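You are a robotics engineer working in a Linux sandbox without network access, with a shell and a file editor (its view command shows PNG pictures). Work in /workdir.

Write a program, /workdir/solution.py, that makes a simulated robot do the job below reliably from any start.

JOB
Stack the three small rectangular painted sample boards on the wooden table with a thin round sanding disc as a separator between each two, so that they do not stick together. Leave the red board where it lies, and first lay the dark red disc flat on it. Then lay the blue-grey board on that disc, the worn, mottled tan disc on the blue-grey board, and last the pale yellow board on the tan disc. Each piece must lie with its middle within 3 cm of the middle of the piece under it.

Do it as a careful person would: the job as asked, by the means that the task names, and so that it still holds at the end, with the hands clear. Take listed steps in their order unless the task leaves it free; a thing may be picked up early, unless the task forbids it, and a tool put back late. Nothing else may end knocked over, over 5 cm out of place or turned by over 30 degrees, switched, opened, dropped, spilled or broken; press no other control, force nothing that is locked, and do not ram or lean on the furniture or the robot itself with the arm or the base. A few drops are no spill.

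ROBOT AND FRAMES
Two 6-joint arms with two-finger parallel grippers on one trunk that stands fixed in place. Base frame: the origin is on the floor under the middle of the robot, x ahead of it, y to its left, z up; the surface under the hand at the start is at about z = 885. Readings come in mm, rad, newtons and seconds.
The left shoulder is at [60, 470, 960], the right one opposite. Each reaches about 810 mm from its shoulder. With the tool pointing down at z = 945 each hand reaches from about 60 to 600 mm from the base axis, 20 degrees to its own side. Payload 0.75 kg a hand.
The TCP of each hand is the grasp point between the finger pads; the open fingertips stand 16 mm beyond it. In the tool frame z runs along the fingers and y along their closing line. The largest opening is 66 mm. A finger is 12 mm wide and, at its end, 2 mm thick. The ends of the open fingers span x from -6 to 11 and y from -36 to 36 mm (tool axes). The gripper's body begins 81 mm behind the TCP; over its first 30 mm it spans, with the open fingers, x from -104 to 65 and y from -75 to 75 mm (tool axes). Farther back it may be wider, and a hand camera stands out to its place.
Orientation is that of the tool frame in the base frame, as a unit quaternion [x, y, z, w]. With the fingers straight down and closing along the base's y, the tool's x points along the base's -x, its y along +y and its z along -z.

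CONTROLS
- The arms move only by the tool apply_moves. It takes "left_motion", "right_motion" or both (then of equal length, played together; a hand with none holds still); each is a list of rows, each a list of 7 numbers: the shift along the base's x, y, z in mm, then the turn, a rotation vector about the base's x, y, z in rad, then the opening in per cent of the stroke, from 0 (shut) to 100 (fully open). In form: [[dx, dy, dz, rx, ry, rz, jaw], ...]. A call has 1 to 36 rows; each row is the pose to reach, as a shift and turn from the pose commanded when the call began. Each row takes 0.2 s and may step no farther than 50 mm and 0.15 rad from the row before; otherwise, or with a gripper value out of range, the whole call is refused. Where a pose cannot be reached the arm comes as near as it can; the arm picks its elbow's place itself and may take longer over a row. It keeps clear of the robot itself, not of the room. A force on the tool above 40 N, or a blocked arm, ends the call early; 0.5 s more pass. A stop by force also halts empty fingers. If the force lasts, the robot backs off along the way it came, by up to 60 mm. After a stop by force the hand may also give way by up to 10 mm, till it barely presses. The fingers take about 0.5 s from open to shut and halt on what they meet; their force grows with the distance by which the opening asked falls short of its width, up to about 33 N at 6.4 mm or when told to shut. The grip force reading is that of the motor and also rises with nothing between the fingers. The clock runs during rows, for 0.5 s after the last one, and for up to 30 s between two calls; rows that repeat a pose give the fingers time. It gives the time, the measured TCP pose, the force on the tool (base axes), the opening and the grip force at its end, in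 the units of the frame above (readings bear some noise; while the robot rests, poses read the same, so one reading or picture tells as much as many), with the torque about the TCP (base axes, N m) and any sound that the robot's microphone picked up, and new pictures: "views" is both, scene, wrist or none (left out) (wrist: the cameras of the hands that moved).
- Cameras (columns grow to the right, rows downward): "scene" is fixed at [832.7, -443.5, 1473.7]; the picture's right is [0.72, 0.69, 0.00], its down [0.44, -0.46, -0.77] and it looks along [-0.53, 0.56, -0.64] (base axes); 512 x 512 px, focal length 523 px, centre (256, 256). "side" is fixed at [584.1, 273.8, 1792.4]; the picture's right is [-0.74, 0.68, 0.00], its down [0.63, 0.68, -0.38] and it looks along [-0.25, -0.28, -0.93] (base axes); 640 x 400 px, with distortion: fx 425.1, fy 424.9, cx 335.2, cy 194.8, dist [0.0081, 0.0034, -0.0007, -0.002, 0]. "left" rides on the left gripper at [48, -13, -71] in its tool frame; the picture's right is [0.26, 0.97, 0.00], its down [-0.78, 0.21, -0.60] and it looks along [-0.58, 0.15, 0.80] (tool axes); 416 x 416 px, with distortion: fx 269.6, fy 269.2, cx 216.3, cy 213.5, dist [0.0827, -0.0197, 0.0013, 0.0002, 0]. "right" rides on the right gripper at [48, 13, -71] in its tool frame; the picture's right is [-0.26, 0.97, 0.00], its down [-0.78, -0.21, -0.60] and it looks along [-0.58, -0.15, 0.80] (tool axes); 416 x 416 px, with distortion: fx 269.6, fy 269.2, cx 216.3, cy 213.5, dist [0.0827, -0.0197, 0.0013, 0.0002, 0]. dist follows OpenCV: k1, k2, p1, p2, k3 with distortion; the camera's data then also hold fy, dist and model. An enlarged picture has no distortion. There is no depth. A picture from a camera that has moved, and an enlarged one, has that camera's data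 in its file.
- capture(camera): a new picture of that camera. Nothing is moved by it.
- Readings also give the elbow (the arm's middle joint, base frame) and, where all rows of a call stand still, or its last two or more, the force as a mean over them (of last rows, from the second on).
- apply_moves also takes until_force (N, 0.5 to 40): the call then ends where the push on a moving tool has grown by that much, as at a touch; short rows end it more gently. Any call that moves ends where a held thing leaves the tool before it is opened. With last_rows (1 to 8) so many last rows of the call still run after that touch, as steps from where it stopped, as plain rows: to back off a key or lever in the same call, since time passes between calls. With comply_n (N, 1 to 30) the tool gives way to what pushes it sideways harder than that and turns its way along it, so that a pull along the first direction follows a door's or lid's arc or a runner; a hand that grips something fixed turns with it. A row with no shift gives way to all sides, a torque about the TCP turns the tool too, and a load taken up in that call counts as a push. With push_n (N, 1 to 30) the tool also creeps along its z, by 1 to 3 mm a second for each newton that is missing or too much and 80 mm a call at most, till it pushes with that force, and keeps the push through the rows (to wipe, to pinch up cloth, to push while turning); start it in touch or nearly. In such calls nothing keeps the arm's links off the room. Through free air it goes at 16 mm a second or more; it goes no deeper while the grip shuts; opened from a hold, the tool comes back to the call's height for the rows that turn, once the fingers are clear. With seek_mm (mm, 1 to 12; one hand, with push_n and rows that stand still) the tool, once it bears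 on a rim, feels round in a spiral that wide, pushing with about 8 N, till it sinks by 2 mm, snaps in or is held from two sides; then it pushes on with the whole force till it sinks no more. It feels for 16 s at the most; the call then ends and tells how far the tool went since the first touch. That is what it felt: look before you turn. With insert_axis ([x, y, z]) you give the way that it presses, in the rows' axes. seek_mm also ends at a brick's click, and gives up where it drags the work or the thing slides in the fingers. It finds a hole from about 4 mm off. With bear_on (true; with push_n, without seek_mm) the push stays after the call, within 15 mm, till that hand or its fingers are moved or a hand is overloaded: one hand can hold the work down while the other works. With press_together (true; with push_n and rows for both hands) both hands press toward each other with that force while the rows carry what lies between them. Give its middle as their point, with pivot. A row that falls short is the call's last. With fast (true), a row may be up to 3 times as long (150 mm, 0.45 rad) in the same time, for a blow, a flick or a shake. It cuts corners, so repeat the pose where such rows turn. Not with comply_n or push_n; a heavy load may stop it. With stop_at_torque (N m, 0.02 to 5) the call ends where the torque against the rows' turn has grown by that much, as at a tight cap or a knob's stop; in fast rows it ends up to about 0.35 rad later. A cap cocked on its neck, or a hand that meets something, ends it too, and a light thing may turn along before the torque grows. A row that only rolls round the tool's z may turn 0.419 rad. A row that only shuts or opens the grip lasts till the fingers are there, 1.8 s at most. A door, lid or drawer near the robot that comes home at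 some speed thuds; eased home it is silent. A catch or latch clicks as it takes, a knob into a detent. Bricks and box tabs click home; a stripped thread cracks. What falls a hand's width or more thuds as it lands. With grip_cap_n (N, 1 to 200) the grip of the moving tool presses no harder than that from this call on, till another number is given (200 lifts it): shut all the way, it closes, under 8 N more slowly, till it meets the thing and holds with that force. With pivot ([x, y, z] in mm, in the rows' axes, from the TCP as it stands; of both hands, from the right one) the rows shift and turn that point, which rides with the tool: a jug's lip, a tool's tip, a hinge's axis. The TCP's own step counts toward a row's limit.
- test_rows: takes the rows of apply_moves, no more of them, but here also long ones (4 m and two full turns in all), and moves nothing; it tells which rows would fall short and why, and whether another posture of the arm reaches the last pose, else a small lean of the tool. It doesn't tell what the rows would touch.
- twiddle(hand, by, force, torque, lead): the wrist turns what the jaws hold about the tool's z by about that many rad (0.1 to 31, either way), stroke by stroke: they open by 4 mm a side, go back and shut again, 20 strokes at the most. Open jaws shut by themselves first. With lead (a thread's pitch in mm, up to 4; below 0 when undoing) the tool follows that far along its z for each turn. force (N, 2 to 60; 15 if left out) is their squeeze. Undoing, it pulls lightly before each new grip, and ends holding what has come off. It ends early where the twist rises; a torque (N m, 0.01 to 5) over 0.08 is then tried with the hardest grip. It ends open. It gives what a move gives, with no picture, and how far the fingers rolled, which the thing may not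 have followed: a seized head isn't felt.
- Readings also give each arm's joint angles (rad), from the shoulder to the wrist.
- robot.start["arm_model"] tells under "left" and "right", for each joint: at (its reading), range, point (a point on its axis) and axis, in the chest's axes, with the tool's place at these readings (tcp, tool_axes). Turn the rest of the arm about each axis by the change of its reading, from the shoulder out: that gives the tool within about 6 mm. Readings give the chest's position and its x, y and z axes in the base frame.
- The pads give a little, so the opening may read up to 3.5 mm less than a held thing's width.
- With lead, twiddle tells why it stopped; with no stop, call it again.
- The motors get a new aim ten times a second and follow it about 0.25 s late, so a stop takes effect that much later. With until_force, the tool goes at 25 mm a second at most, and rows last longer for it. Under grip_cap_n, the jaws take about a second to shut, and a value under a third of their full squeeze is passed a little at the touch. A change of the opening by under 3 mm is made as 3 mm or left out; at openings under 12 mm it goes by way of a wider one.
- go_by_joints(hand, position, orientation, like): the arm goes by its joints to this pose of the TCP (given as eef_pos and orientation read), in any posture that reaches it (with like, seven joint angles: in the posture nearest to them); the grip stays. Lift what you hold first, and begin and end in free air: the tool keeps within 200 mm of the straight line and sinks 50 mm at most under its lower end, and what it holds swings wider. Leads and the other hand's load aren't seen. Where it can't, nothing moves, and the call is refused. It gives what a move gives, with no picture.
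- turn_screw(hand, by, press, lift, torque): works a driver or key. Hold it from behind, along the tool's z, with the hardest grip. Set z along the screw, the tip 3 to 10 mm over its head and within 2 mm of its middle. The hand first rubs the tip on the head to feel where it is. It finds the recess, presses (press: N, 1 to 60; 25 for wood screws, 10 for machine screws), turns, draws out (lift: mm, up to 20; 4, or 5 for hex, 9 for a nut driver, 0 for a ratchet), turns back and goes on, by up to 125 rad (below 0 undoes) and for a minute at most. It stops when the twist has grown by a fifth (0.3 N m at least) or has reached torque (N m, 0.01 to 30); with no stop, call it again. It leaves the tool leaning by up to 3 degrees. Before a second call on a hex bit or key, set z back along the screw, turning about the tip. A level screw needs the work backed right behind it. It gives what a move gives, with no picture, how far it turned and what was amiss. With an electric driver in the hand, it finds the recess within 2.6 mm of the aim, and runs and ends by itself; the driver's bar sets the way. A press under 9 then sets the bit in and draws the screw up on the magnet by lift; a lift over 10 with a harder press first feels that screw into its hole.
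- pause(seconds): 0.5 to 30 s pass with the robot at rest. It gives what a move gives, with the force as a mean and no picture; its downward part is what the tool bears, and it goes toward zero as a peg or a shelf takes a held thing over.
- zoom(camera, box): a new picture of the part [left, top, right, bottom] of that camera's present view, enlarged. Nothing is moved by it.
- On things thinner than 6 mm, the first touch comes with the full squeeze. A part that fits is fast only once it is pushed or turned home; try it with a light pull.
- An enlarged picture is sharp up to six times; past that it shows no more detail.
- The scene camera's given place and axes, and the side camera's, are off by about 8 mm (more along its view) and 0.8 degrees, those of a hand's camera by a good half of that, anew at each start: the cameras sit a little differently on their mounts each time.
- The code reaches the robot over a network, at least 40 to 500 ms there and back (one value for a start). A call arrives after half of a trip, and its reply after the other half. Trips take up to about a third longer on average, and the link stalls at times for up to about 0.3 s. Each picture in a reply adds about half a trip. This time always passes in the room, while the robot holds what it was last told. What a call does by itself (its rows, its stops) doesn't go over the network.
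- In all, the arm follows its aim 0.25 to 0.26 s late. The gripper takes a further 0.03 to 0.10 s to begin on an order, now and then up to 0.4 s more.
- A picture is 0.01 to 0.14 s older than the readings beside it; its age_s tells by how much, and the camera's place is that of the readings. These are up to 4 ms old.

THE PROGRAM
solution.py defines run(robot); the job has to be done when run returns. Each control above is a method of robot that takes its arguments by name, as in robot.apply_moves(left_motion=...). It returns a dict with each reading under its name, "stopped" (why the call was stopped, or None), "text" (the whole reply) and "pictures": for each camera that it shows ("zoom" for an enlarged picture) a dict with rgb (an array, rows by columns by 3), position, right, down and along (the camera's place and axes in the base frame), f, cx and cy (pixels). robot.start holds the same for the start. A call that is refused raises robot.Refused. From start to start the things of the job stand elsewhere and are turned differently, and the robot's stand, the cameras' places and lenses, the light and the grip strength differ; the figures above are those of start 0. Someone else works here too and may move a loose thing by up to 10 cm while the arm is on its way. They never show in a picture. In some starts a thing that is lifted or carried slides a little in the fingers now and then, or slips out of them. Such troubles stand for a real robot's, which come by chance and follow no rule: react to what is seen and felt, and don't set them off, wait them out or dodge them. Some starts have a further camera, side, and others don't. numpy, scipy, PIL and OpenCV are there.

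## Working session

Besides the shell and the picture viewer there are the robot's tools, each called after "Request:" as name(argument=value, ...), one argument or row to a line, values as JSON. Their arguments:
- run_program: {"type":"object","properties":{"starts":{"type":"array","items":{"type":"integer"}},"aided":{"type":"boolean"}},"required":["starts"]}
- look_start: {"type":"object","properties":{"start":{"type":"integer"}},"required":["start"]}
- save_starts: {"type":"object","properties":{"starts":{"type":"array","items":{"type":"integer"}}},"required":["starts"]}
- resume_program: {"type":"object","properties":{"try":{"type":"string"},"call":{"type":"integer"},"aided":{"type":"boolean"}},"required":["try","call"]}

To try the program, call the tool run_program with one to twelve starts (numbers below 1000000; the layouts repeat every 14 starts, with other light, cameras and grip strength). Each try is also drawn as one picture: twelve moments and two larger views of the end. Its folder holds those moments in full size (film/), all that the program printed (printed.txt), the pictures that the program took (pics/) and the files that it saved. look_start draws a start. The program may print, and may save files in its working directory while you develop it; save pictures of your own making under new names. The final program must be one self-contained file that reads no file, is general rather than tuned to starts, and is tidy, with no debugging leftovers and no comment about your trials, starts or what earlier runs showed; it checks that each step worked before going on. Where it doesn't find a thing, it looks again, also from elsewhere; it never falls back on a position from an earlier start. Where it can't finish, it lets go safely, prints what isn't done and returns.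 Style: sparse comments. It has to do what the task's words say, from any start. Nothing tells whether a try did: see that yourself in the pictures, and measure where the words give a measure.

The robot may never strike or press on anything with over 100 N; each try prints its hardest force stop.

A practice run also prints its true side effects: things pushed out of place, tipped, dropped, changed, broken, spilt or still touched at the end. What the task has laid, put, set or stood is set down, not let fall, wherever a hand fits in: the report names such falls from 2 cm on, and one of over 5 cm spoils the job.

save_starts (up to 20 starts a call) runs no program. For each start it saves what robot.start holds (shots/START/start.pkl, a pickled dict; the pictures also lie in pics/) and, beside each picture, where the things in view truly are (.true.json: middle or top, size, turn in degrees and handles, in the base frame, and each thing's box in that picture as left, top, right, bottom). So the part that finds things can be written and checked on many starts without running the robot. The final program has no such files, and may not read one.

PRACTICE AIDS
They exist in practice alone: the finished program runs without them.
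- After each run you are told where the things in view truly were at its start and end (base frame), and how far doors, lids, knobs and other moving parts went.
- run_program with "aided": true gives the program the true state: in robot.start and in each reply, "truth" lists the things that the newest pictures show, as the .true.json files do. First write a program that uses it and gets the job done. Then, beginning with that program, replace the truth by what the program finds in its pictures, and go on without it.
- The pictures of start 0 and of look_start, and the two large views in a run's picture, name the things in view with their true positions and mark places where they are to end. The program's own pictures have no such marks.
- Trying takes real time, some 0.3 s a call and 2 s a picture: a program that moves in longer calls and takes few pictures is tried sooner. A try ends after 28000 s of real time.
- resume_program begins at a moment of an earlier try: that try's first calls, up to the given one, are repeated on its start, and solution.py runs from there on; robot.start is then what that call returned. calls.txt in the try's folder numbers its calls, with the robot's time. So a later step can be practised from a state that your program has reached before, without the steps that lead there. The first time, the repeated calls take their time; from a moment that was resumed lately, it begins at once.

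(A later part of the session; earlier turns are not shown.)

View /workdir/view/all_scene.png

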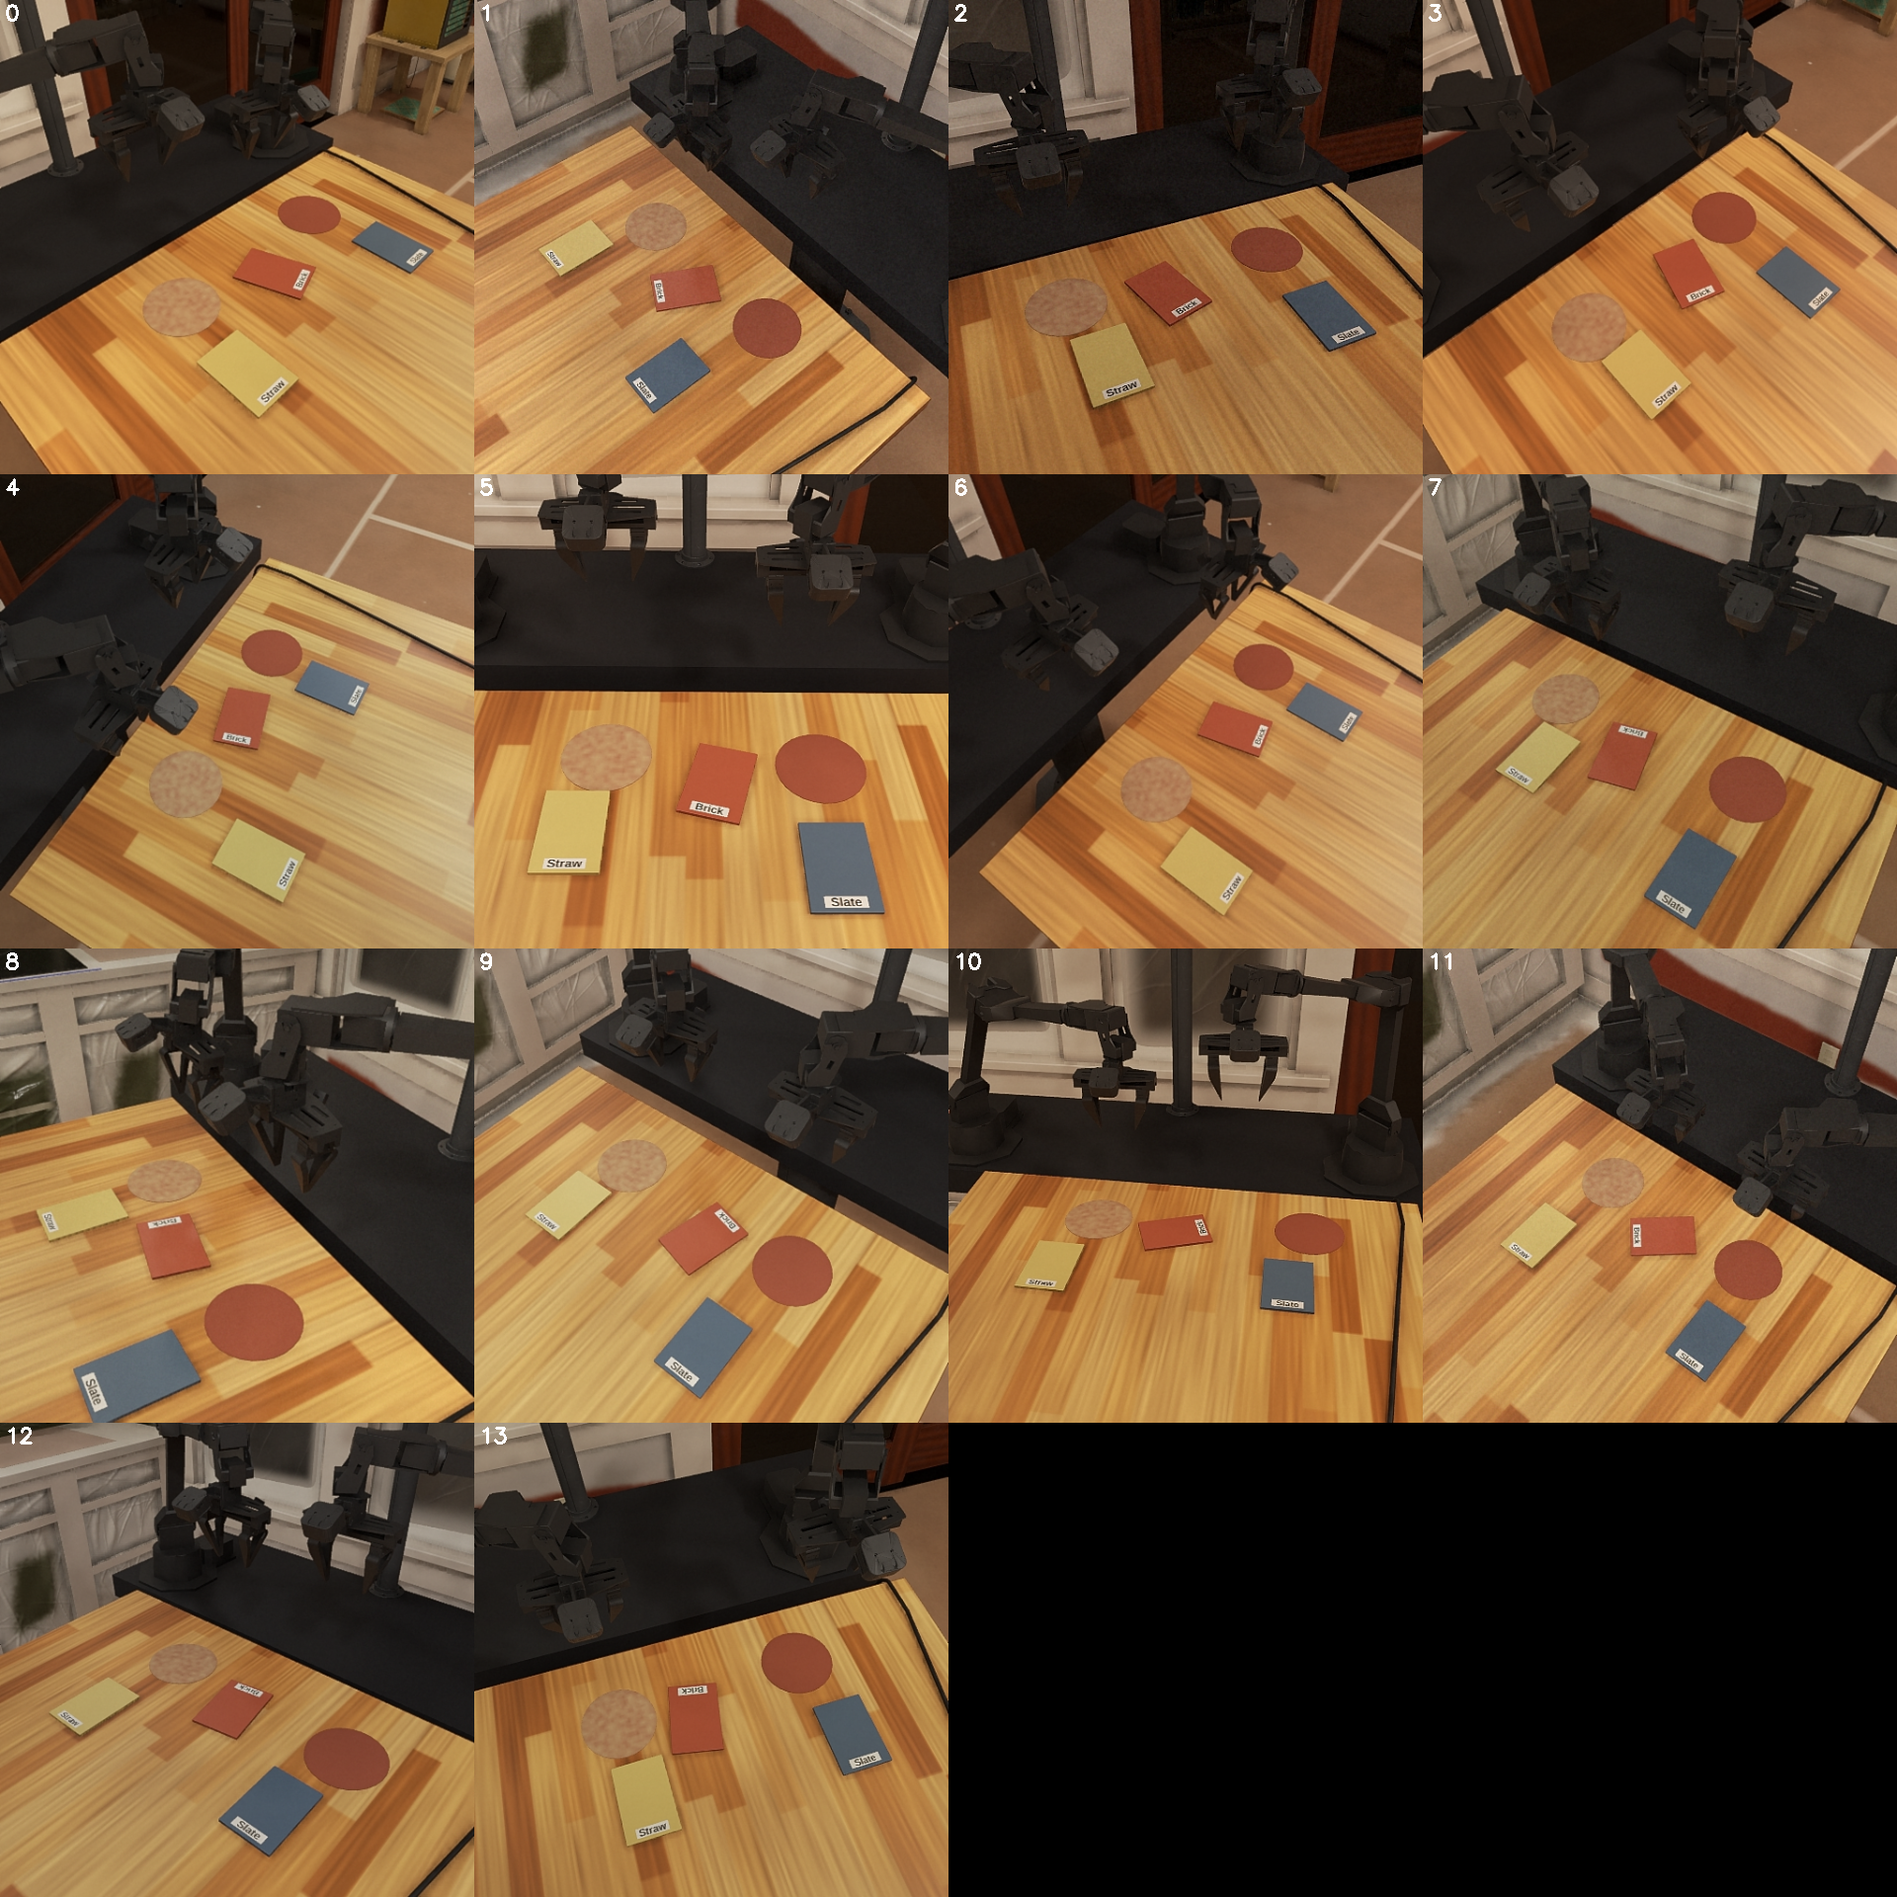

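View /workdir/view/all_side.png

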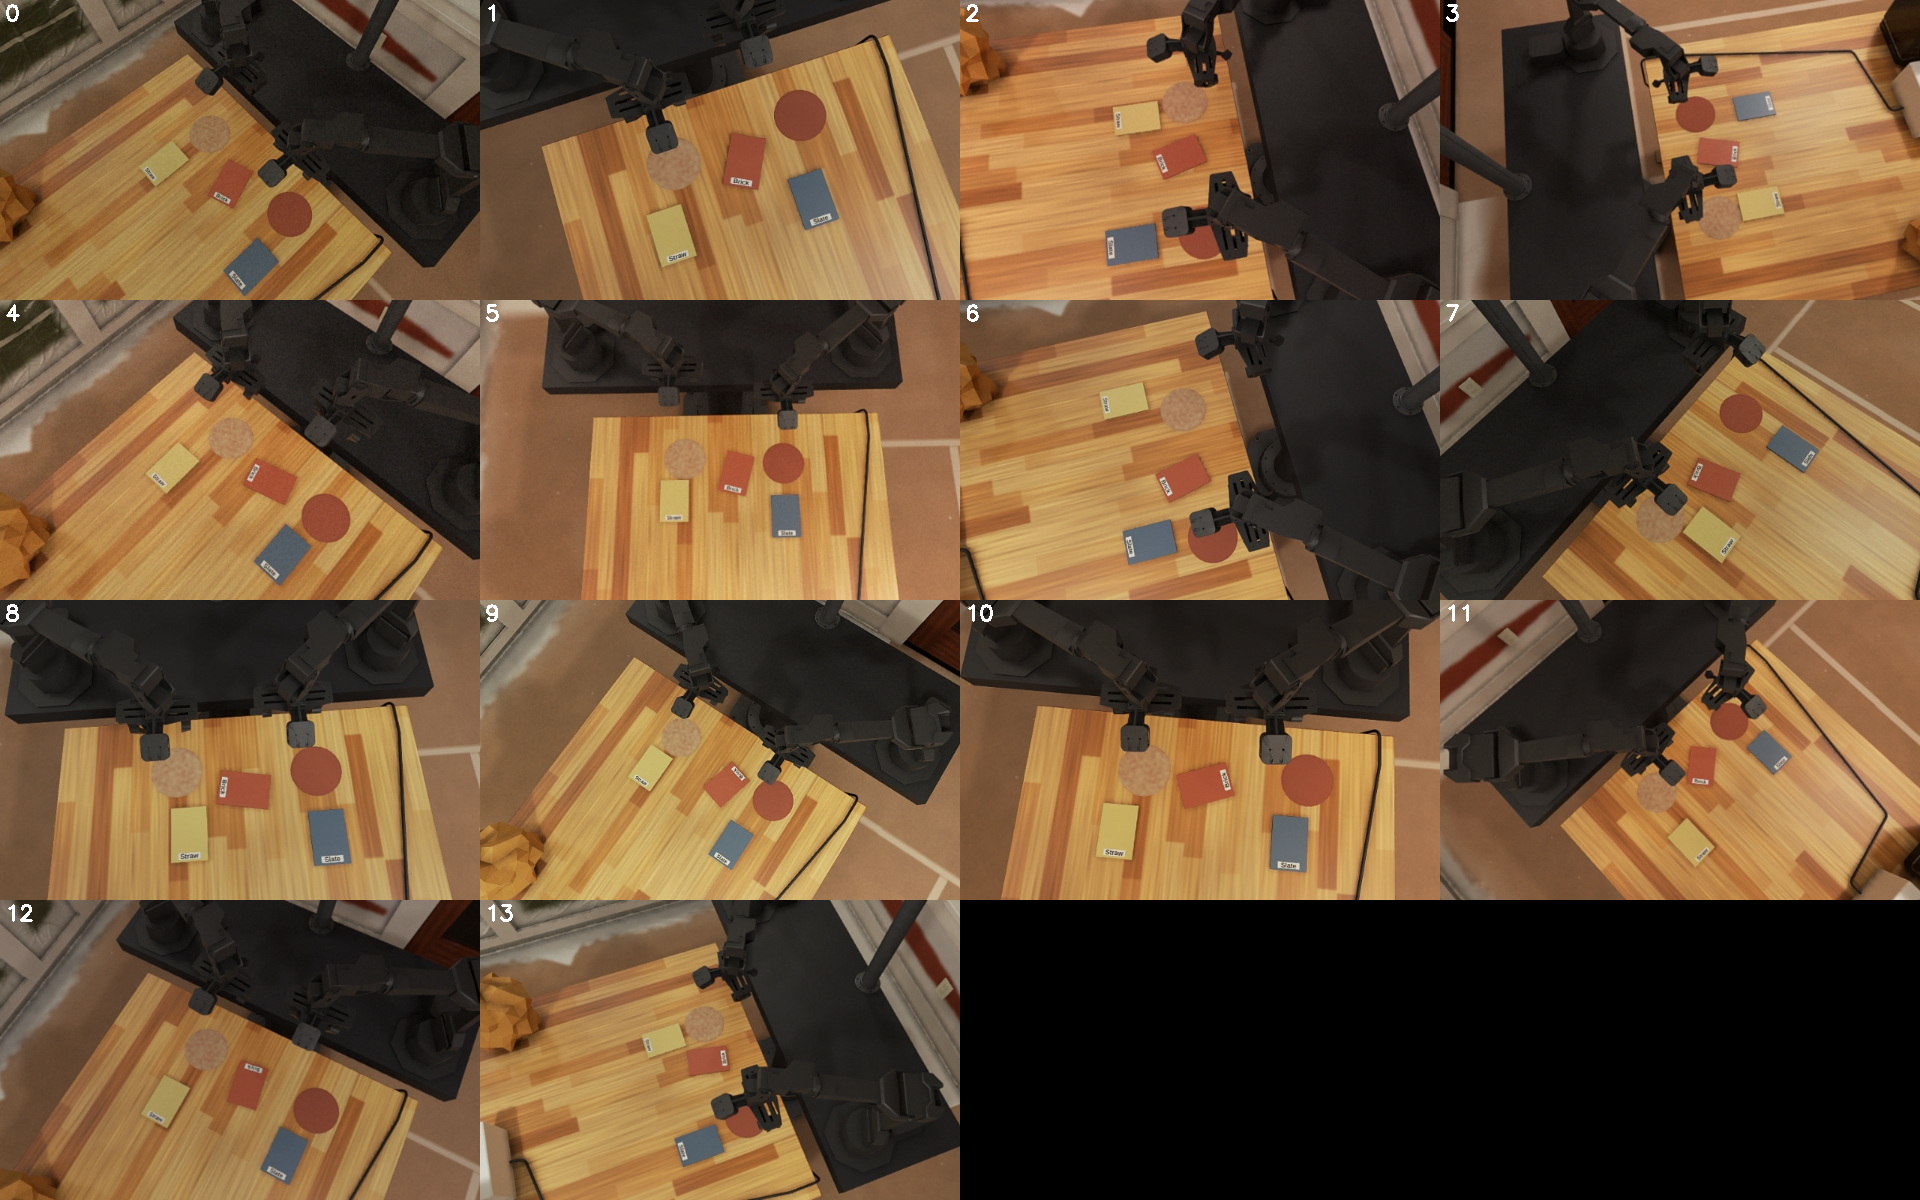

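```bash
cd /workdir; mkdir -p dev; cat > dev/lib.py <<'E'
import pickle,json,glob,numpy as np,cv2
def load(s): return pickle.load(open(f'/workdir/shots/{s}/start.pkl','rb'))
def truth(s):
    T={}
    for f in glob.glob(f'/workdir/shots/{s}/pics/*.true.json'):
        for t in json.load(open(f))['things']: T[t['name']]=t
    return T
def project(p,P):
    P=np.asarray(P,float); d=P-np.asarray(p['position'])
    z=d@np.asarray(p['along']); x=d@np.asarray(p['right'])/z; y=d@np.asarray(p['down'])/z
    if p.get('dist') is not None:
        k1,k2,p1,p2,k3=p['dist']; r=x*x+y*y; g=1+k1*r+k2*r*r+k3*r**3
        x,y=x*g+2*p1*x*y+p2*(r+2*x*x),y*g+p1*(r+2*y*y)+2*p2*x*y
    return np.stack([p['cx']+p['f']*x,p['cy']+p.get('fy',p['f'])*y],-1)
def top(p,z,x0=0,x1=800,y0=-600,y1=600,s=2.0):
    X,Y=np.meshgrid(np.arange(x0,x1,s),np.arange(y0,y1,s),indexing='ij')
    uv=project(p,np.stack([X,Y,np.full_like(X,z,dtype=float)],-1)).astype(np.float32)
    return cv2.remap(p['rgb'],uv[...,0]-.5,uv[...,1]-.5,cv2.INTER_LINEAR)
E
python3 -c "
import sys; sys.path.insert(0,'dev')
from lib import *
ims=[]
for s,c,z in [(5,'side',885),(5,'side',833),(5,'scene',885),(5,'scene',833),(10,'side',885),(10,'side',833)]:
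    d=load(s); im=top(d['pictures'][c],z,-200,700,-700,700)[:,:,::-1].copy()
    im=(255*(im/255.)**0.6).astype(np.uint8)
    for x in range(-200,700,100): cv2.line(im,(0,(x+200)//2),(20,(x+200)//2),(0,255,0),1); cv2.putText(im,str(x),(22,(x+200)//2+4),0,.4,(0,255,0))
    for y in range(-600,700,100): cv2.line(im,((y+700)//2,430),((y+700)//2,450),(0,255,0),1); cv2.putText(im,str(y),((y+700)//2-12,425),0,.35,(0,255,0))
    cv2.putText(im,f'{s} {c} {z}',(100,20),0,.6,(255,255,255))
    ims.append(im)
cv2.imwrite('view/top.png',np.vstack([np.hstack(ims[i:i+2]) for i in (0,2,4)]))
"
```

```text
(no output)
```

View /workdir/view/top.png

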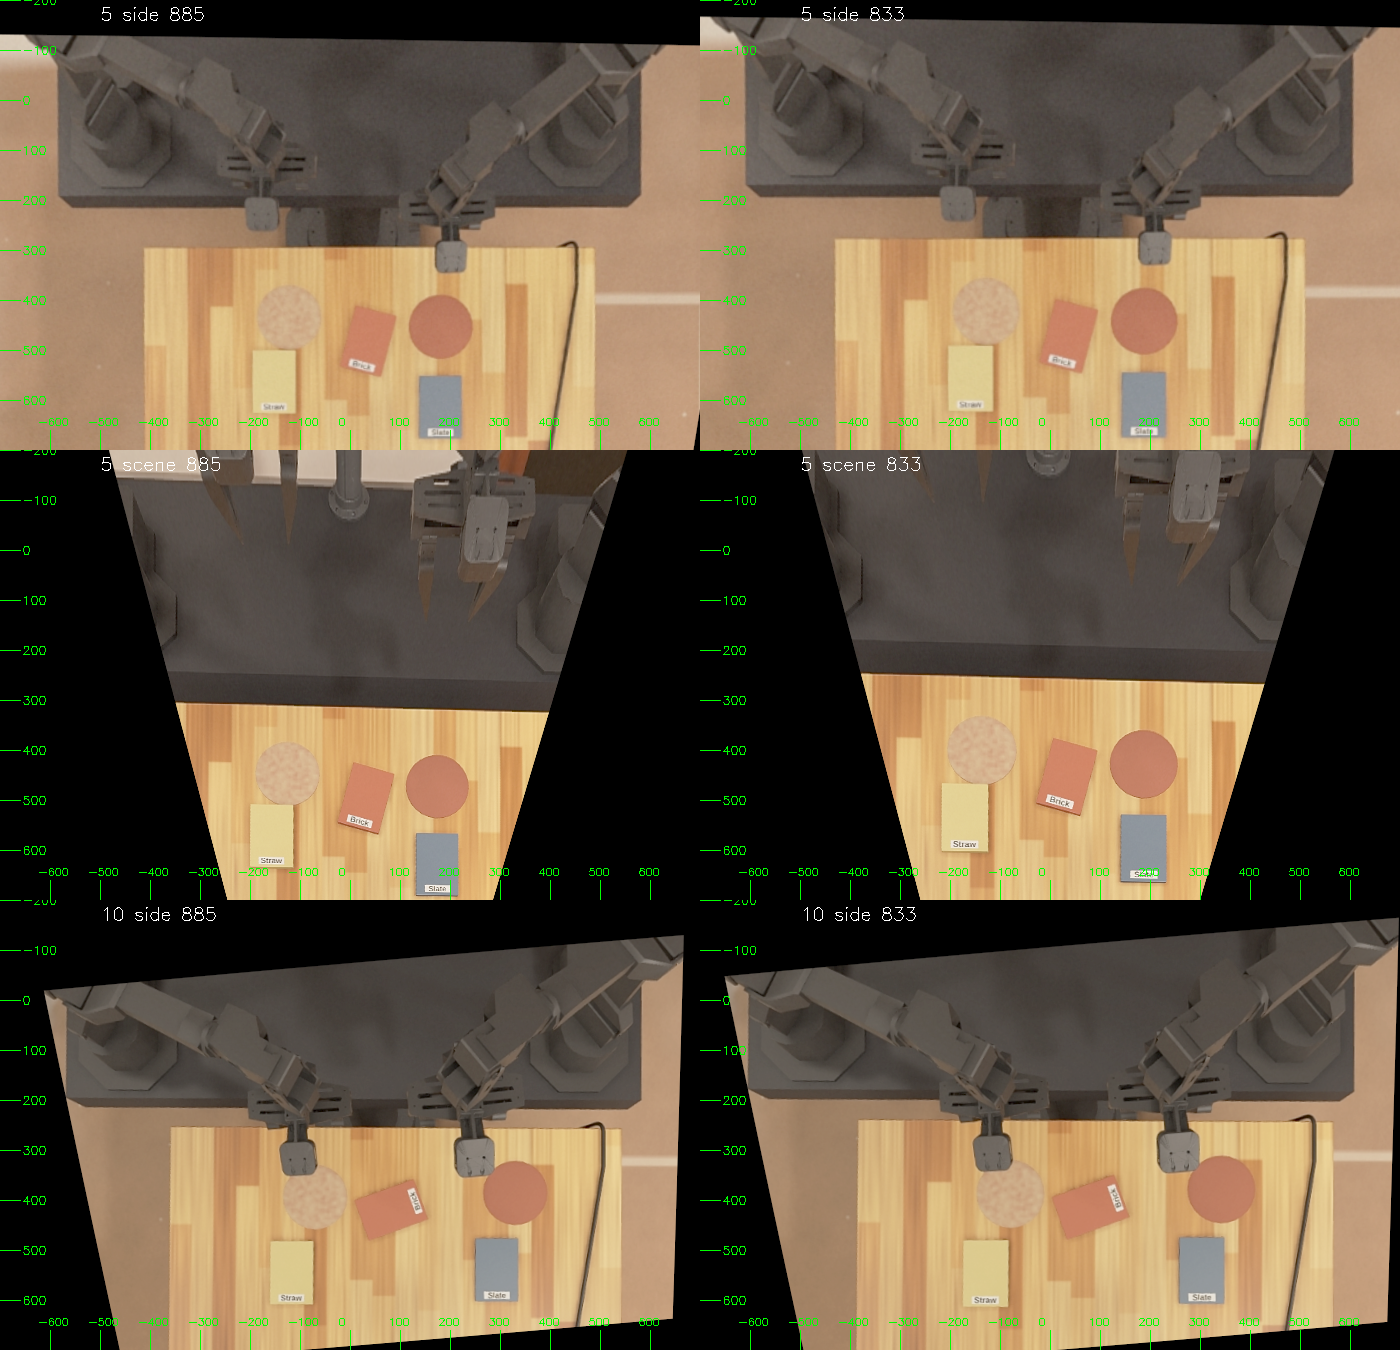

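```bash
cd /workdir; cat > dev/base.py <<'E'
import numpy as np, cv2, pickle
from scipy.spatial.transform import Rotation as Rot, Slerp

def frame(tilt, head, side):
    t,h=np.radians(tilt),np.radians(head)
    z=np.array([np.cos(t)*np.cos(h),np.cos(t)*np.sin(h),-np.sin(t)])
    y=np.array([np.sin(t)*np.cos(h),np.sin(t)*np.sin(h),np.cos(t)])*(-1 if side=='left' else 1)
    return Rot.from_matrix(np.column_stack([np.cross(y,z),y,z]))

class Hand:
    def __init__(s,robot,side):
        s.r=robot; s.side=side; s.read(robot.start); s.cp=s.p.copy(); s.cR=s.R; s.jaw=100
    def read(s,o):
        s.o=o; s.p=np.array(o[s.side+'_eef_pos']); s.R=Rot.from_quat(o[s.side+'_orientation'])
        s.f=np.array(o[s.side+'_wrist_force']); s.w=o[s.side+'_width']
    def rows(s,way,step=30,turn=0.12):
        rows=[]; p0,R0,j0=s.cp,s.cR,s.jaw
        for p,R,j in way:
            p=p0 if p is None else np.array(p,float); R=R0 if R is None else R; j=j0 if j is None else j
            rv=(R*R0.inv()).as_rotvec()
            n=int(max(1,np.ceil(np.linalg.norm(p-p0)/step),np.ceil(np.linalg.norm(rv)/turn)))
            for k in range(1,n+1):
                rows.append((p0+(p-p0)*k/n,Rot.from_rotvec(rv*k/n)*R0,j0+(j-j0)*k/n))
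            p0,R0,j0=p,R,j
        return rows
    def enc(s,rows): return [[*map(float,p-s.cp),*map(float,(R*s.cR.inv()).as_rotvec()),float(j)] for p,R,j in rows]
    def path(s,way,step=30,turn=0.12,views='none',say=True,**kw):
        rows=s.rows(way,step,turn)
        while rows:
            part,rows=rows[:36],rows[36:]
            o=s.r.apply_moves(**{s.side+'_motion':s.enc(part)},views='none' if rows else views,**kw)
            s.read(o); s.cp,s.cR,s.jaw=part[-1]
            if o['stopped']: break
        if say: s.say()
        return o
    def go(s,p=None,R=None,jaw=None,**kw): return s.path([(p,R,jaw)],**kw)
    def say(s):
        o=s.o
        print(f"t={o['clock']:.1f} {s.side[0]} p={s.p} dp={np.round(s.p-s.cp,1)} dR={np.round(np.degrees((s.R*s.cR.inv()).as_rotvec()),1)} f={s.f} w={s.w} g={o[s.side+'_finger_force']} {o['stopped'] or ''}")
    def test(s,way):
        return s.r.test_rows(**{s.side+'_motion':s.enc(way)})
E
cat dev/base.py > solution.py; cat >> solution.py <<'E'
def run(robot):
    print(robot.start.keys())
    L=Hand(robot,'left')
    o=L.go([300,200,1050],frame(90,0,'left')); print(o['text']); print(o.keys())
    L.go([300,200,1050],frame(45,0,'left'))
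    o=L.go([230,225,960],frame(30,0,'left')); print(o['text'])
    for t in (30,25,20,15,10,5,0):
        print(t,L.test([(np.array([225,225,886.]),frame(t,0,'left'),100)])['text'])
    L.go([350,200,1000],frame(30,0,'left'))
    o=L.go([400,150,1000],frame(0,0,'left'),views='both'); print(o['text'])
    import sys
    def zoom(cam,P,half):
        p=robot.start['pictures'][cam]; d=P-p['position']; z=d@p['along']
        u=p['cx']+p['f']*(d@p['right'])/z; v=p['cy']+p['f']*(d@p['down'])/z; h=half*p['f']/z
        return robot.zoom(camera=cam,box=[int(u-h),int(v-h),int(u+h),int(v+h)])
    o=zoom('scene',L.p-[60,0,0],120); print(o['text']); print({k:(v.shape if k=='rgb' else v) for k,v in o['pictures']['zoom'].items()})
    L.go([420,100,1050],frame(0,0,'left'))
    R=Rot.from_euler('x',90,degrees=True)*frame(0,0,'left')
    o=L.go([420,150,1100],R,views='both')
    zoom('side',L.p-[60,0,0],120)
    L.go(jaw=0,views='both')
    zoom('side',L.p-[60,0,0],120)
E
```

```text
(no output)
```

Request:
run_program(
  starts=[0],
  aided=true,
)

```text
start 0: the program ran to its end; ended at 17 s after 18 calls; force stops 0; side effects: none; picture: runs/002_start0/film.png
truly, at the start (base frame, mm): new sanding disc middle [383.0, 225.0, 886.0], turned 127.0 degrees; brick sample board middle [448.0, 45.0, 888.0], turned 110.0 degrees; slate sample board middle [557.0, 254.0, 888.0], turned 90.0 degrees; used sanding disc middle [390.0, -120.0, 886.0], turned 90.0 degrees; straw sample board middle [554.0, -136.0, 888.0], turned 90.0 degrees
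truly, at the end (base frame, mm): new sanding disc middle [383.0, 225.0, 886.0], turned 127.0 degrees; brick sample board middle [448.0, 45.0, 888.0], turned 110.0 degrees; slate sample board middle [557.0, 254.0, 888.0], turned 90.0 degrees; used sanding disc middle [390.0, -120.0, 886.0], turned 90.0 degrees; straw sample board middle [554.0, -136.0, 888.0], turned 90.0 degrees
.175 rad; another posture of the arm reaches the last pose)
15 left hand would fall short: row 1 (row 1: joint 6 at its end (1 is at the shoulder); short by 73.0 mm and 0.262 rad; another posture of the arm reaches the last pose)
10 left hand would fall short: row 1 (row 1: joint 6 at its end (1 is at the shoulder); short by 74.0 mm and 0.332 rad; another posture of the arm reaches the last pose)
5 left hand would fall short: row 1 (row 1: joint 6 at its end (1 is at the shoulder); short by 74.0 mm and 0.436 rad; another posture of the arm reaches the last pose)
0 left hand would fall short: row 1 (row 1: joint 6 at its end (1 is at the shoulder); short by 74.0 mm and 0.506 rad; another posture of the arm reaches the last pose)
t=8.6 l p=[ 417.4  177.1 1092.5] dp=[ 67.4 -22.9  92.5] dR=[ 1.1 15.   0.8] f=[-8.5  9.  -4.1] w=66.1 g=0.0 
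t=10.1 l p=[ 451.5  146.9 1097.6] dp=[51.5 -3.1 97.6] dR=[ 0.6 27.3  0.8] f=[-1.   0.8  4.7] w=66.1 g=0.1 
clock: 10.1
left_eef_pos: [451.5, 146.9, 1097.6]
left_orientation: [0.605, -0.603, 0.362, -0.374]
left_wrist_force: [-1.0, 0.8, 4.7]
left_torque: [0.12, 0.16, 0.37]
left_width: 66.1
left_finger_force: 0.1
left_joint angles: [0.991, 0.126, 0.0, 1.649, -1.133, 0.981, 3.054]
left_elbow: [112.9, 388.9, 1250.2]
left hand out of reach, approached as far as the arm can: row 4 (row 4: joint 6 at its end (1 is at the shoulder); short by 14.0 mm and 0.105 rad)
right_eef_pos: [281.4, -72.7, 1087.7]
right_orientation: [-0.001, 1.0, -0.004, -0.003]
right_wrist_force: [-2.8, -4.0, -2.8]
right_torque: [0.12, -0.17, -0.05]
right_width: 66.1
right_finger_force: 0.0
right_joint angles: [1.061, 0.374, 0.0, 0.96, 0.002, 1.817, 1.059]
right_elbow: [140.0, -326.1, 1216.8]
left joints allow a turn about the tool's z of: [6.109, 0.0]
chest position: [0.2, 0.0, 960.0]
chest axes: [[1.0, 0.0, 0.0], [0.0, 1.0, 0.0], [0.0, 0.0, 1.0]]
3.28 times; it has an f, cx and cy of its own
{'position': array([ 832.7, -443.5, 1473.7]), 'right': array([0.7209, 0.6931, 0.    ]), 'down': array([ 0.4422, -0.4599, -0.77  ]), 'along': array([-0.5337,  0.5551, -0.638 ]), 'f': 1717.9, 'cx': 62.4, 'cy': 636.7, 'age_s': 0.091, 'rgb': (512, 512, 3)}
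t=11.6 l p=[ 470.4   96.9 1142.4] dp=[50.4 -3.1 92.4] dR=[ 1.1 27.4  0.6] f=[-7.8 14.5 -5.9] w=66.1 g=0.1 
t=15.0 l p=[ 473.2  139.7 1187.2] dp=[ 53.2 -10.3  87.2] dR=[ 1.1  0.7 26.6] f=[  4.3 -10.    3.7] w=66.1 g=0.0 
t=16.4 l p=[ 473.5  140.1 1187.2] dp=[53.5 -9.9 87.2] dR=[ 1.7  0.3 26.6] f=[ 4.1 -8.5  3.6] w=0.0 g=22.9
```

```bash
cd /workdir; cat runs/002_start0/printed.txt | head -60; ls runs/002_start0 runs/002_start0/pics; cat runs/002_start0/calls.txt | cut -c1-200
```

```text
dict_keys(['stopped', 'text', 'clock', 'left_eef_pos', 'left_orientation', 'left_wrist_force', 'left_torque', 'left_width', 'left_finger_force', 'left_joint angles', 'left_elbow', 'right_eef_pos', 'right_orientation', 'right_wrist_force', 'right_torque', 'right_width', 'right_finger_force', 'right_joint angles', 'right_elbow', 'chest position', 'chest axes', 'truth', 'pictures', 'arm_model'])
t=3.4 l p=[ 301.9  195.4 1045.1] dp=[ 1.9 -4.6 -4.9] dR=[ 1.9  0.4 -0.5] f=[ 10.5 -13.4   3. ] w=66.1 g=0.1 
clock: 3.4
left_eef_pos: [301.9, 195.4, 1045.1]
left_orientation: [-0.704, 0.71, 0.014, 0.009]
left_wrist_force: [10.5, -13.4, 3.0]
left_torque: [-0.21, -0.16, -0.07]
left_width: 66.1
left_finger_force: 0.1
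left_joint angles: [0.857, 0.042, 0.0, 1.571, -0.016, 1.559, 2.419]
left_elbow: [107.0, 416.0, 1257.1]
right_eef_pos: [281.2, -72.7, 1087.7]
right_orientation: [-0.001, 1.0, -0.004, -0.003]
right_wrist_force: [-4.1, -8.4, -6.2]
right_torque: [0.27, -0.22, -0.02]
right_width: 66.1
right_finger_force: 0.2
right_joint angles: [1.063, 0.374, 0.0, 0.963, 0.002, 1.817, 1.059]
right_elbow: [140.1, -326.1, 1218.1]
left joints allow a turn about the tool's z of: [5.411, -0.524]
chest position: [0.2, 0.0, 960.0]
chest axes: [[1.0, 0.0, 0.0], [0.0, 1.0, 0.0], [0.0, 0.0, 1.0]]
dict_keys(['stopped', 'text', 'clock', 'left_eef_pos', 'left_orientation', 'left_wrist_force', 'left_torque', 'left_width', 'left_finger_force', 'left_joint angles', 'left_elbow', 'right_eef_pos', 'right_orientation', 'right_wrist_force', 'right_torque', 'right_width', 'right_finger_force', 'right_joint angles', 'right_elbow', "left joints allow a turn about the tool's z of", 'chest position', 'chest axes', 'truth', 'pictures'])
t=5.4 l p=[ 301.4  198.7 1048.3] dp=[ 1.4 -1.3 -1.7] dR=[2.2 0.6 0.9] f=[  4.5 -13.3   2.1] w=66.1 g=0.0 
t=6.2 l p=[ 301.1  198.4 1048.6] dp=[ 71.1 -26.6  88.6] dR=[ 2.1 15.4  1.1] f=[  4.8 -13.5   2.8] w=66.1 g=0.0 
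clock: 6.2
left_eef_pos: [301.1, 198.4, 1048.6]
left_orientation: [-0.654, 0.655, -0.254, 0.283]
left_wrist_force: [4.8, -13.5, 2.8]
left_torque: [0.18, 0.17, 0.23]
left_width: 66.1
left_finger_force: 0.0
left_joint angles: [1.223, -0.176, 0.0, 2.0, -0.812, 1.183, 3.06]
left_elbow: [62.0, 463.9, 1265.9]
left hand out of reach, approached as far as the arm can: row 1 (row 1: joint 6 at its end (1 is at the shoulder); short by 30.0 mm and 0.07 rad)
right_eef_pos: [281.3, -72.7, 1087.5]
right_orientation: [-0.001, 1.0, -0.004, -0.003]
right_wrist_force: [-4.1, -6.1, -4.4]
right_torque: [0.19, -0.23, -0.03]
right_width: 66.1
right_finger_force: 0.1
right_joint angles: [1.061, 0.374, 0.0, 0.962, 0.002, 1.817, 1.059]
right_elbow: [140.1, -326.1, 1218.1]
left joints allow a turn about the tool's z of: [6.109, 0.0]
chest position: [0.2, 0.0, 960.0]
chest axes: [[1.0, 0.0, 0.0], [0.0, 1.0, 0.0], [0.0, 0.0, 1.0]]
30 left hand would fall short: row 1 (row 1: joint 6 at its end (1 is at the shoulder); short by 70.0 mm and 0.0 rad; another posture of the arm reaches the last pose)
25 left hand would fall short: row 1 (row 1: joint 6 at its end (1 is at the shoulder); short by 72.0 mm and 0.087 rad; another posture of the arm reaches the last pose)
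20 left hand would fall short: row 1 (row 1: joint 6 at its end (1 is at the shoulder); short by 73.0 mm and 0.175 rad; another posture of the arm reaches the last pose)
15 left hand would fall short: row 1 (row 1: joint 6 at its end (1 is at the shoulder); short by 73.0 mm and 0.262 rad; another posture of the arm reaches the last pose)
10 left hand would fall short: row 1 (row 1: joint 6 at its end (1 is at the shoulder); short by 74.0 mm and 0.332 rad; another posture of the arm reaches the last pose)
5 left hand would fall short: row 1 (row 1: joint 6 at its end (1 is at the shoulder); short by 74.0 mm and 0.436 rad; another posture of the arm reaches the last pose)
0 left hand would fall short: row 1 (row 1: joint 6 at its end (1 is at the shoulder); short by 74.0 mm and 0.506 rad; another posture of the arm reaches the last pose)
t=8.6 l p=[ 417.4  177.1 1092.5] dp=[ 67.4 -22.9  92.5] dR=[ 1.1 15.   0.8] f=[-8.5  9.  -4.1] w=66.1 g=0.0 
t=10.1 l p=[ 451.5  146.9 1097.6] dp=[51.5 -3.1 97.6] dR=[ 0.6 27.3  0.8] f=[-1.   0.8  4.7] w=66.1 g=0.1 
clock: 10.1
left_eef_pos: [451.5, 146.9, 1097.6]
left_orientation: [0.605, -0.603, 0.362, -0.374]
left_wrist_force: [-1.0, 0.8, 4.7]
left_torque: [0.12, 0.16, 0.37]
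runs/002_start0:
calls.txt
film
film.png
pics
printed.txt
solution.py

runs/002_start0/pics:
000_left.json
000_left.png
000_right.json
000_right.png
000_scene.json
000_scene.png
000_side.json
000_side.png
013_left.json
013_left.png
013_scene.json
013_scene.png
014_zoom.json
014_zoom.png
016_left.json
016_left.png
016_scene.json
016_scene.png
017_zoom.json
017_zoom.png
018_left.json
018_left.png
018_scene.json
018_scene.png
019_zoom.json
019_zoom.png
1 3.4 s apply_moves
2 5.4 s apply_moves
3 6.2 s apply_moves
4 6.3 s test_rows
5 6.4 s test_rows
6 6.5 s test_rows
7 6.6 s test_rows
8 6.7 s test_rows
9 6.8 s test_rows
10 7.0 s test_rows
11 8.6 s apply_moves
12 10.1 s apply_moves
13 10.3 s zoom
14 11.6 s apply_moves
15 15.0 s apply_moves
16 15.2 s zoom
17 16.4 s apply_moves
18 16.7 s zoom
```

```bash
cd /workdir; cat > dev/kin.py <<'E'
import numpy as np
from scipy.spatial.transform import Rotation as Rot
from scipy.optimize import least_squares
IDX=[0,1,3,4,5,6]
class Kin:
    def __init__(s,m):
        s.at=np.array(m['at']); s.pt=np.array(m['point'])+[0,0,960]; s.ax=np.array(m['axis']); s.tcp=np.array(m['tcp'])+[0,0,960]
        s.R0=Rot.from_matrix(np.array(m['tool_axes']).T); s.rng=np.array(m['range'])
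    def fk(s,q):
        p=s.tcp.copy(); R=s.R0
        for i in IDX[::-1]:
            r=Rot.from_rotvec(s.ax[i]/np.linalg.norm(s.ax[i])*(q[i]-s.at[i])); p=s.pt[i]+r.apply(p-s.pt[i]); R=r*R
        return p,R
    def ik(s,p,R,q0):
        def res(x):
            q=np.zeros(7); q[IDX]=x; a,b=s.fk(q); return np.r_[a-p,200*(b*R.inv()).as_rotvec()]
        r=least_squares(res,np.array(q0)[IDX]); q=np.zeros(7); q[IDX]=r.x
        return q,np.linalg.norm(r.fun)
def frame(tilt, head, up):
    t,h=np.radians(tilt),np.radians(head)
    z=np.array([np.cos(t)*np.cos(h),np.cos(t)*np.sin(h),-np.sin(t)])
    y=np.array([np.sin(t)*np.cos(h),np.sin(t)*np.sin(h),np.cos(t)])*up
    return Rot.from_matrix(np.column_stack([np.cross(y,z),y,z]))
E
python3 -c "
import sys; sys.path.insert(0,'dev')
from lib import *; from kin import *
np.set_printoptions(precision=2,suppress=True,linewidth=150)
K=Kin(load(0)['arm_model']['left'])
for p,t,h in [((225,225,886),20,0),((225,345,886),20,0),((225,345,886),30,0),((225,345,886),20,-25),((225,110,886),20,0),((225,0,886),20,0),((275,160,886),20,0),((275,160,886),5,0),((400,45,960),40,0),((400,45,900),40,0),((380,-60,900),40,0),((380,-100,900),40,0),((440,-40,900),40,-40),((630,150,900),90,0),((630,150,900),60,0),((630,150,900),45,0),((600,-190,900),60,0),((280,340,900),45,0)]:
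    q,e=K.ik(np.array(p,float),frame(t,h,1),[1.2,0,0,2,-.8,1.2,0]); print(p,t,h,q,round(e,1))
"; python3 -c "
import cv2,numpy as np
ims=[cv2.resize(cv2.imread(f'runs/002_start0/pics/{n}.png'),(512,512)) if n.endswith('left') else cv2.imread(f'runs/002_start0/pics/{n}.png') for n in ['014_zoom','017_zoom','019_zoom','016_left','018_left','013_left']]
ims=[cv2.resize(i,(512,512)) for i in ims]
im=np.vstack([np.hstack(ims[:3]),np.hstack(ims[3:])])
cv2.imwrite('view/a.png',(255*(im/255.)**0.6).astype(np.uint8))"
```

```text
(225, 225, 886) 20 0 [ 1.66  0.27  0.    2.5  -1.35  1.28  1.18] 0.0
(225, 345, 886) 20 0 [ 1.75  0.1   0.    2.91 -1.35  1.25  1.44] 0.0
(225, 345, 886) 30 0 [ 1.63 -0.14  0.    2.91 -1.31  1.11  1.15] 0.0
(225, 345, 886) 20 -25 [ 1.68  0.13  0.    3.19 -1.95  1.28  1.74] 0.0
(225, 110, 886) 20 0 [ 1.63  0.47  0.    2.06 -1.32  1.32  0.94] 0.0
(225, 0, 886) 20 0 [ 1.62  0.71  0.    1.56 -1.27  1.38  0.68] 0.0
(275, 160, 886) 20 0 [ 1.48  0.38  0.    2.26 -1.47  1.23  1.03] 0.0
(275, 160, 886) 5 0 [ 1.52  0.55  0.    2.24 -1.59  1.47  1.22] 0.0
(400, 45, 960) 40 0 [ 1.16  0.46  0.    1.5  -0.97  1.01  0.06] 0.0
(400, 45, 900) 40 0 [ 1.16  0.55  0.    1.57 -1.06  0.93  0.22] 0.0
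(380, -60, 900) 40 0 [ 1.27  0.86  0.    0.98 -0.92  1.17  0.02] 0.0
(380, -100, 900) 40 0 [ 1.29  1.1   0.    0.52 -0.86  1.32 -0.15] 0.0
(440, -40, 900) 40 -40 [ 1.    0.62  0.    1.44 -0.8   0.33 -0.6 ] 0.0
(630, 150, 900) 90 0 [ 0.51  1.16  0.    0.2  -0.    1.63 -1.06] 44.6
(630, 150, 900) 60 0 [ 0.6   0.89  0.    0.78 -0.33  1.05 -0.87] 0.0
(630, 150, 900) 45 0 [ 0.64  0.76  0.    1.13 -0.71  0.71 -0.51] 0.0
(600, -190, 900) 60 0 [ 0.96  1.27  0.    0.2  -0.43  0.92 -0.59] 144.8
(280, 340, 900) 45 0 [ 1.03 -0.37  0.    2.76 -1.23  0.7   0.43] 0.0
```

View /workdir/view/a.png

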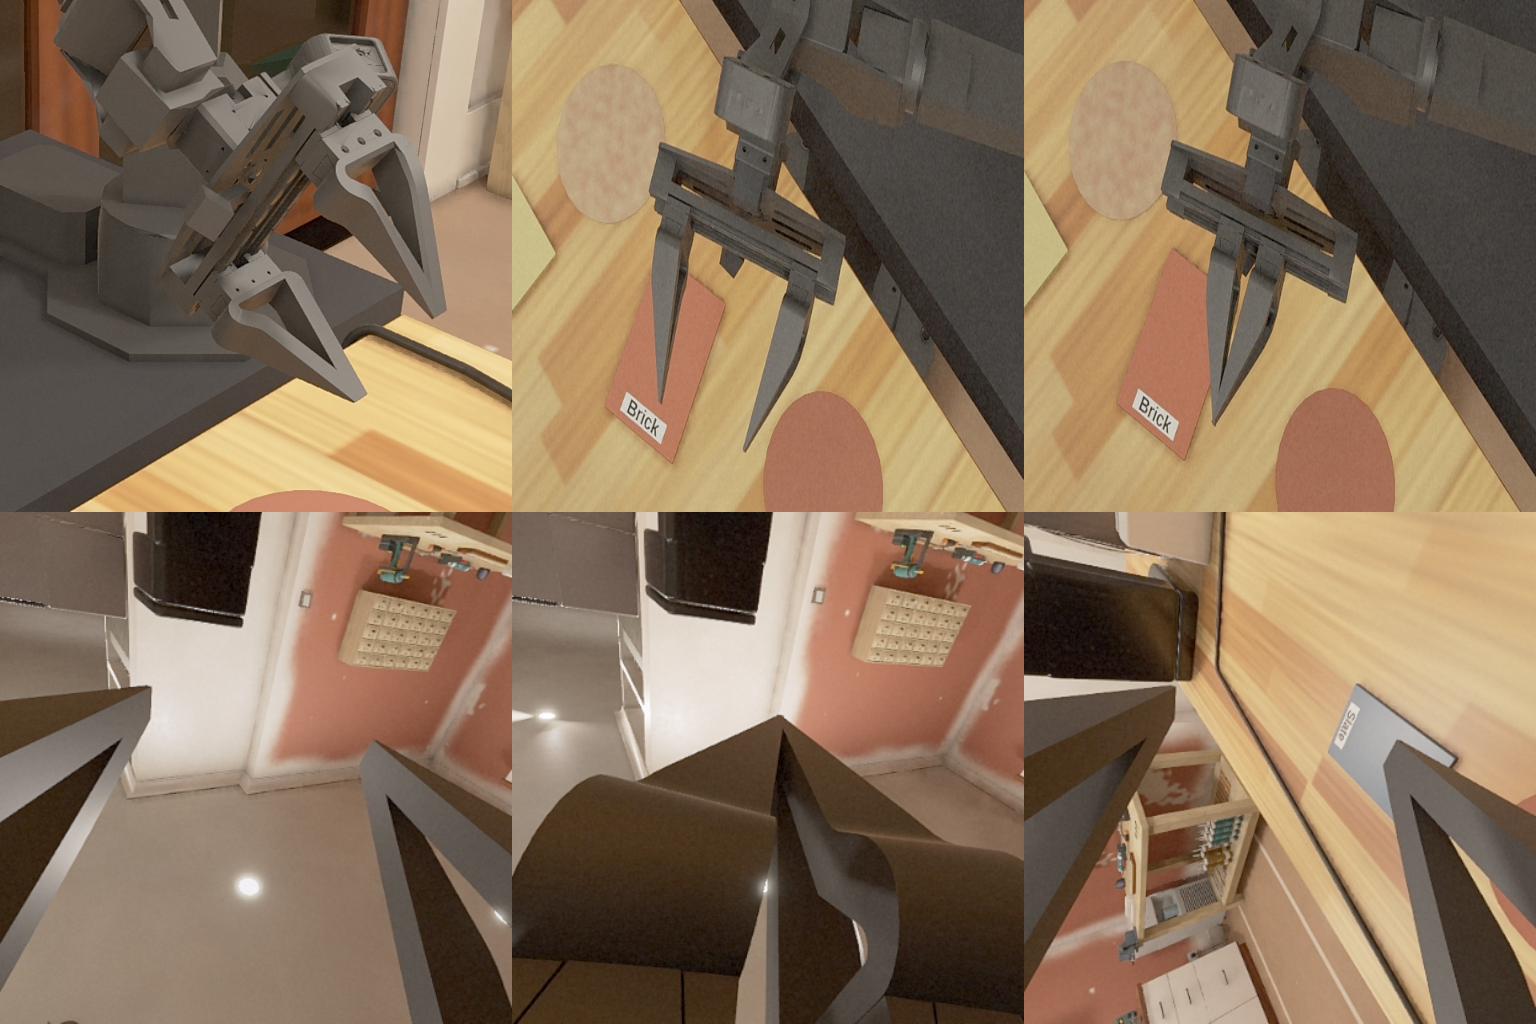

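```bash
cd /workdir; sed -i "s/\*(-1 if side=='left' else 1)/*(1 if side=='left' else -1)/" dev/base.py; cat >> dev/base.py <<'E'

def tr(o,key):
    T=o['truth']; T=T['things'] if isinstance(T,dict) else T
    for t in T:
        if key in t['name']: return t
def show(o,*keys):
    for k in keys:
        t=tr(o,k); print('   ',k,t and (t['centre'],t['yaw'],t['tilt'],t['foot_top_z']))
def zoom(robot,cam,P,half):
    p=robot.start['pictures'][cam]; d=np.array(P)-p['position']; z=d@p['along']
    u=p['cx']+p['f']*(d@p['right'])/z; v=p['cy']+p['f']*(d@p['down'])/z; h=half*p['f']/z
    H,W=p['rgb'].shape[:2]
    return robot.zoom(camera=cam,box=[max(0,int(u-h)),max(0,int(v-h)),min(W,int(u+h)),min(H,int(v+h))])
E
cat dev/base.py > solution.py; cat >> solution.py <<'E'
def run(robot):
    L=Hand(robot,'left')
    c=np.array(tr(robot.start,'new')['centre'])
    R=frame(65,0,'left'); z=R.apply([0,0,1])
    L.go([330,200,1040],frame(90,0,'left'))
    o=L.go(c-16*z+[0,0,50],R,views='wrist'); print(o['truth'])
    o=L.go(c-16*z+[0,0,20],R,jaw=0)
    for k in range(12):
        o=L.path([(L.cp-[0,0,3],None,None),(None,None,None)])
    zoom(robot,'scene',c,100)
    for k in range(3):
        o=L.go(L.cp-[34,0,0],step=10,views='scene'); show(o,'new')
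    o=L.go(L.cp+[0,0,50],step=10,views='scene'); show(o,'new')
    L.go([230,225,960],frame(30,0,'left'),jaw=100)
    for t in (30,25,20,15,10,5,0):
        print(t,L.test([(np.array([225,225,886.]),frame(t,0,'left'),100)])['text'])
E
```

```text
(no output)
```

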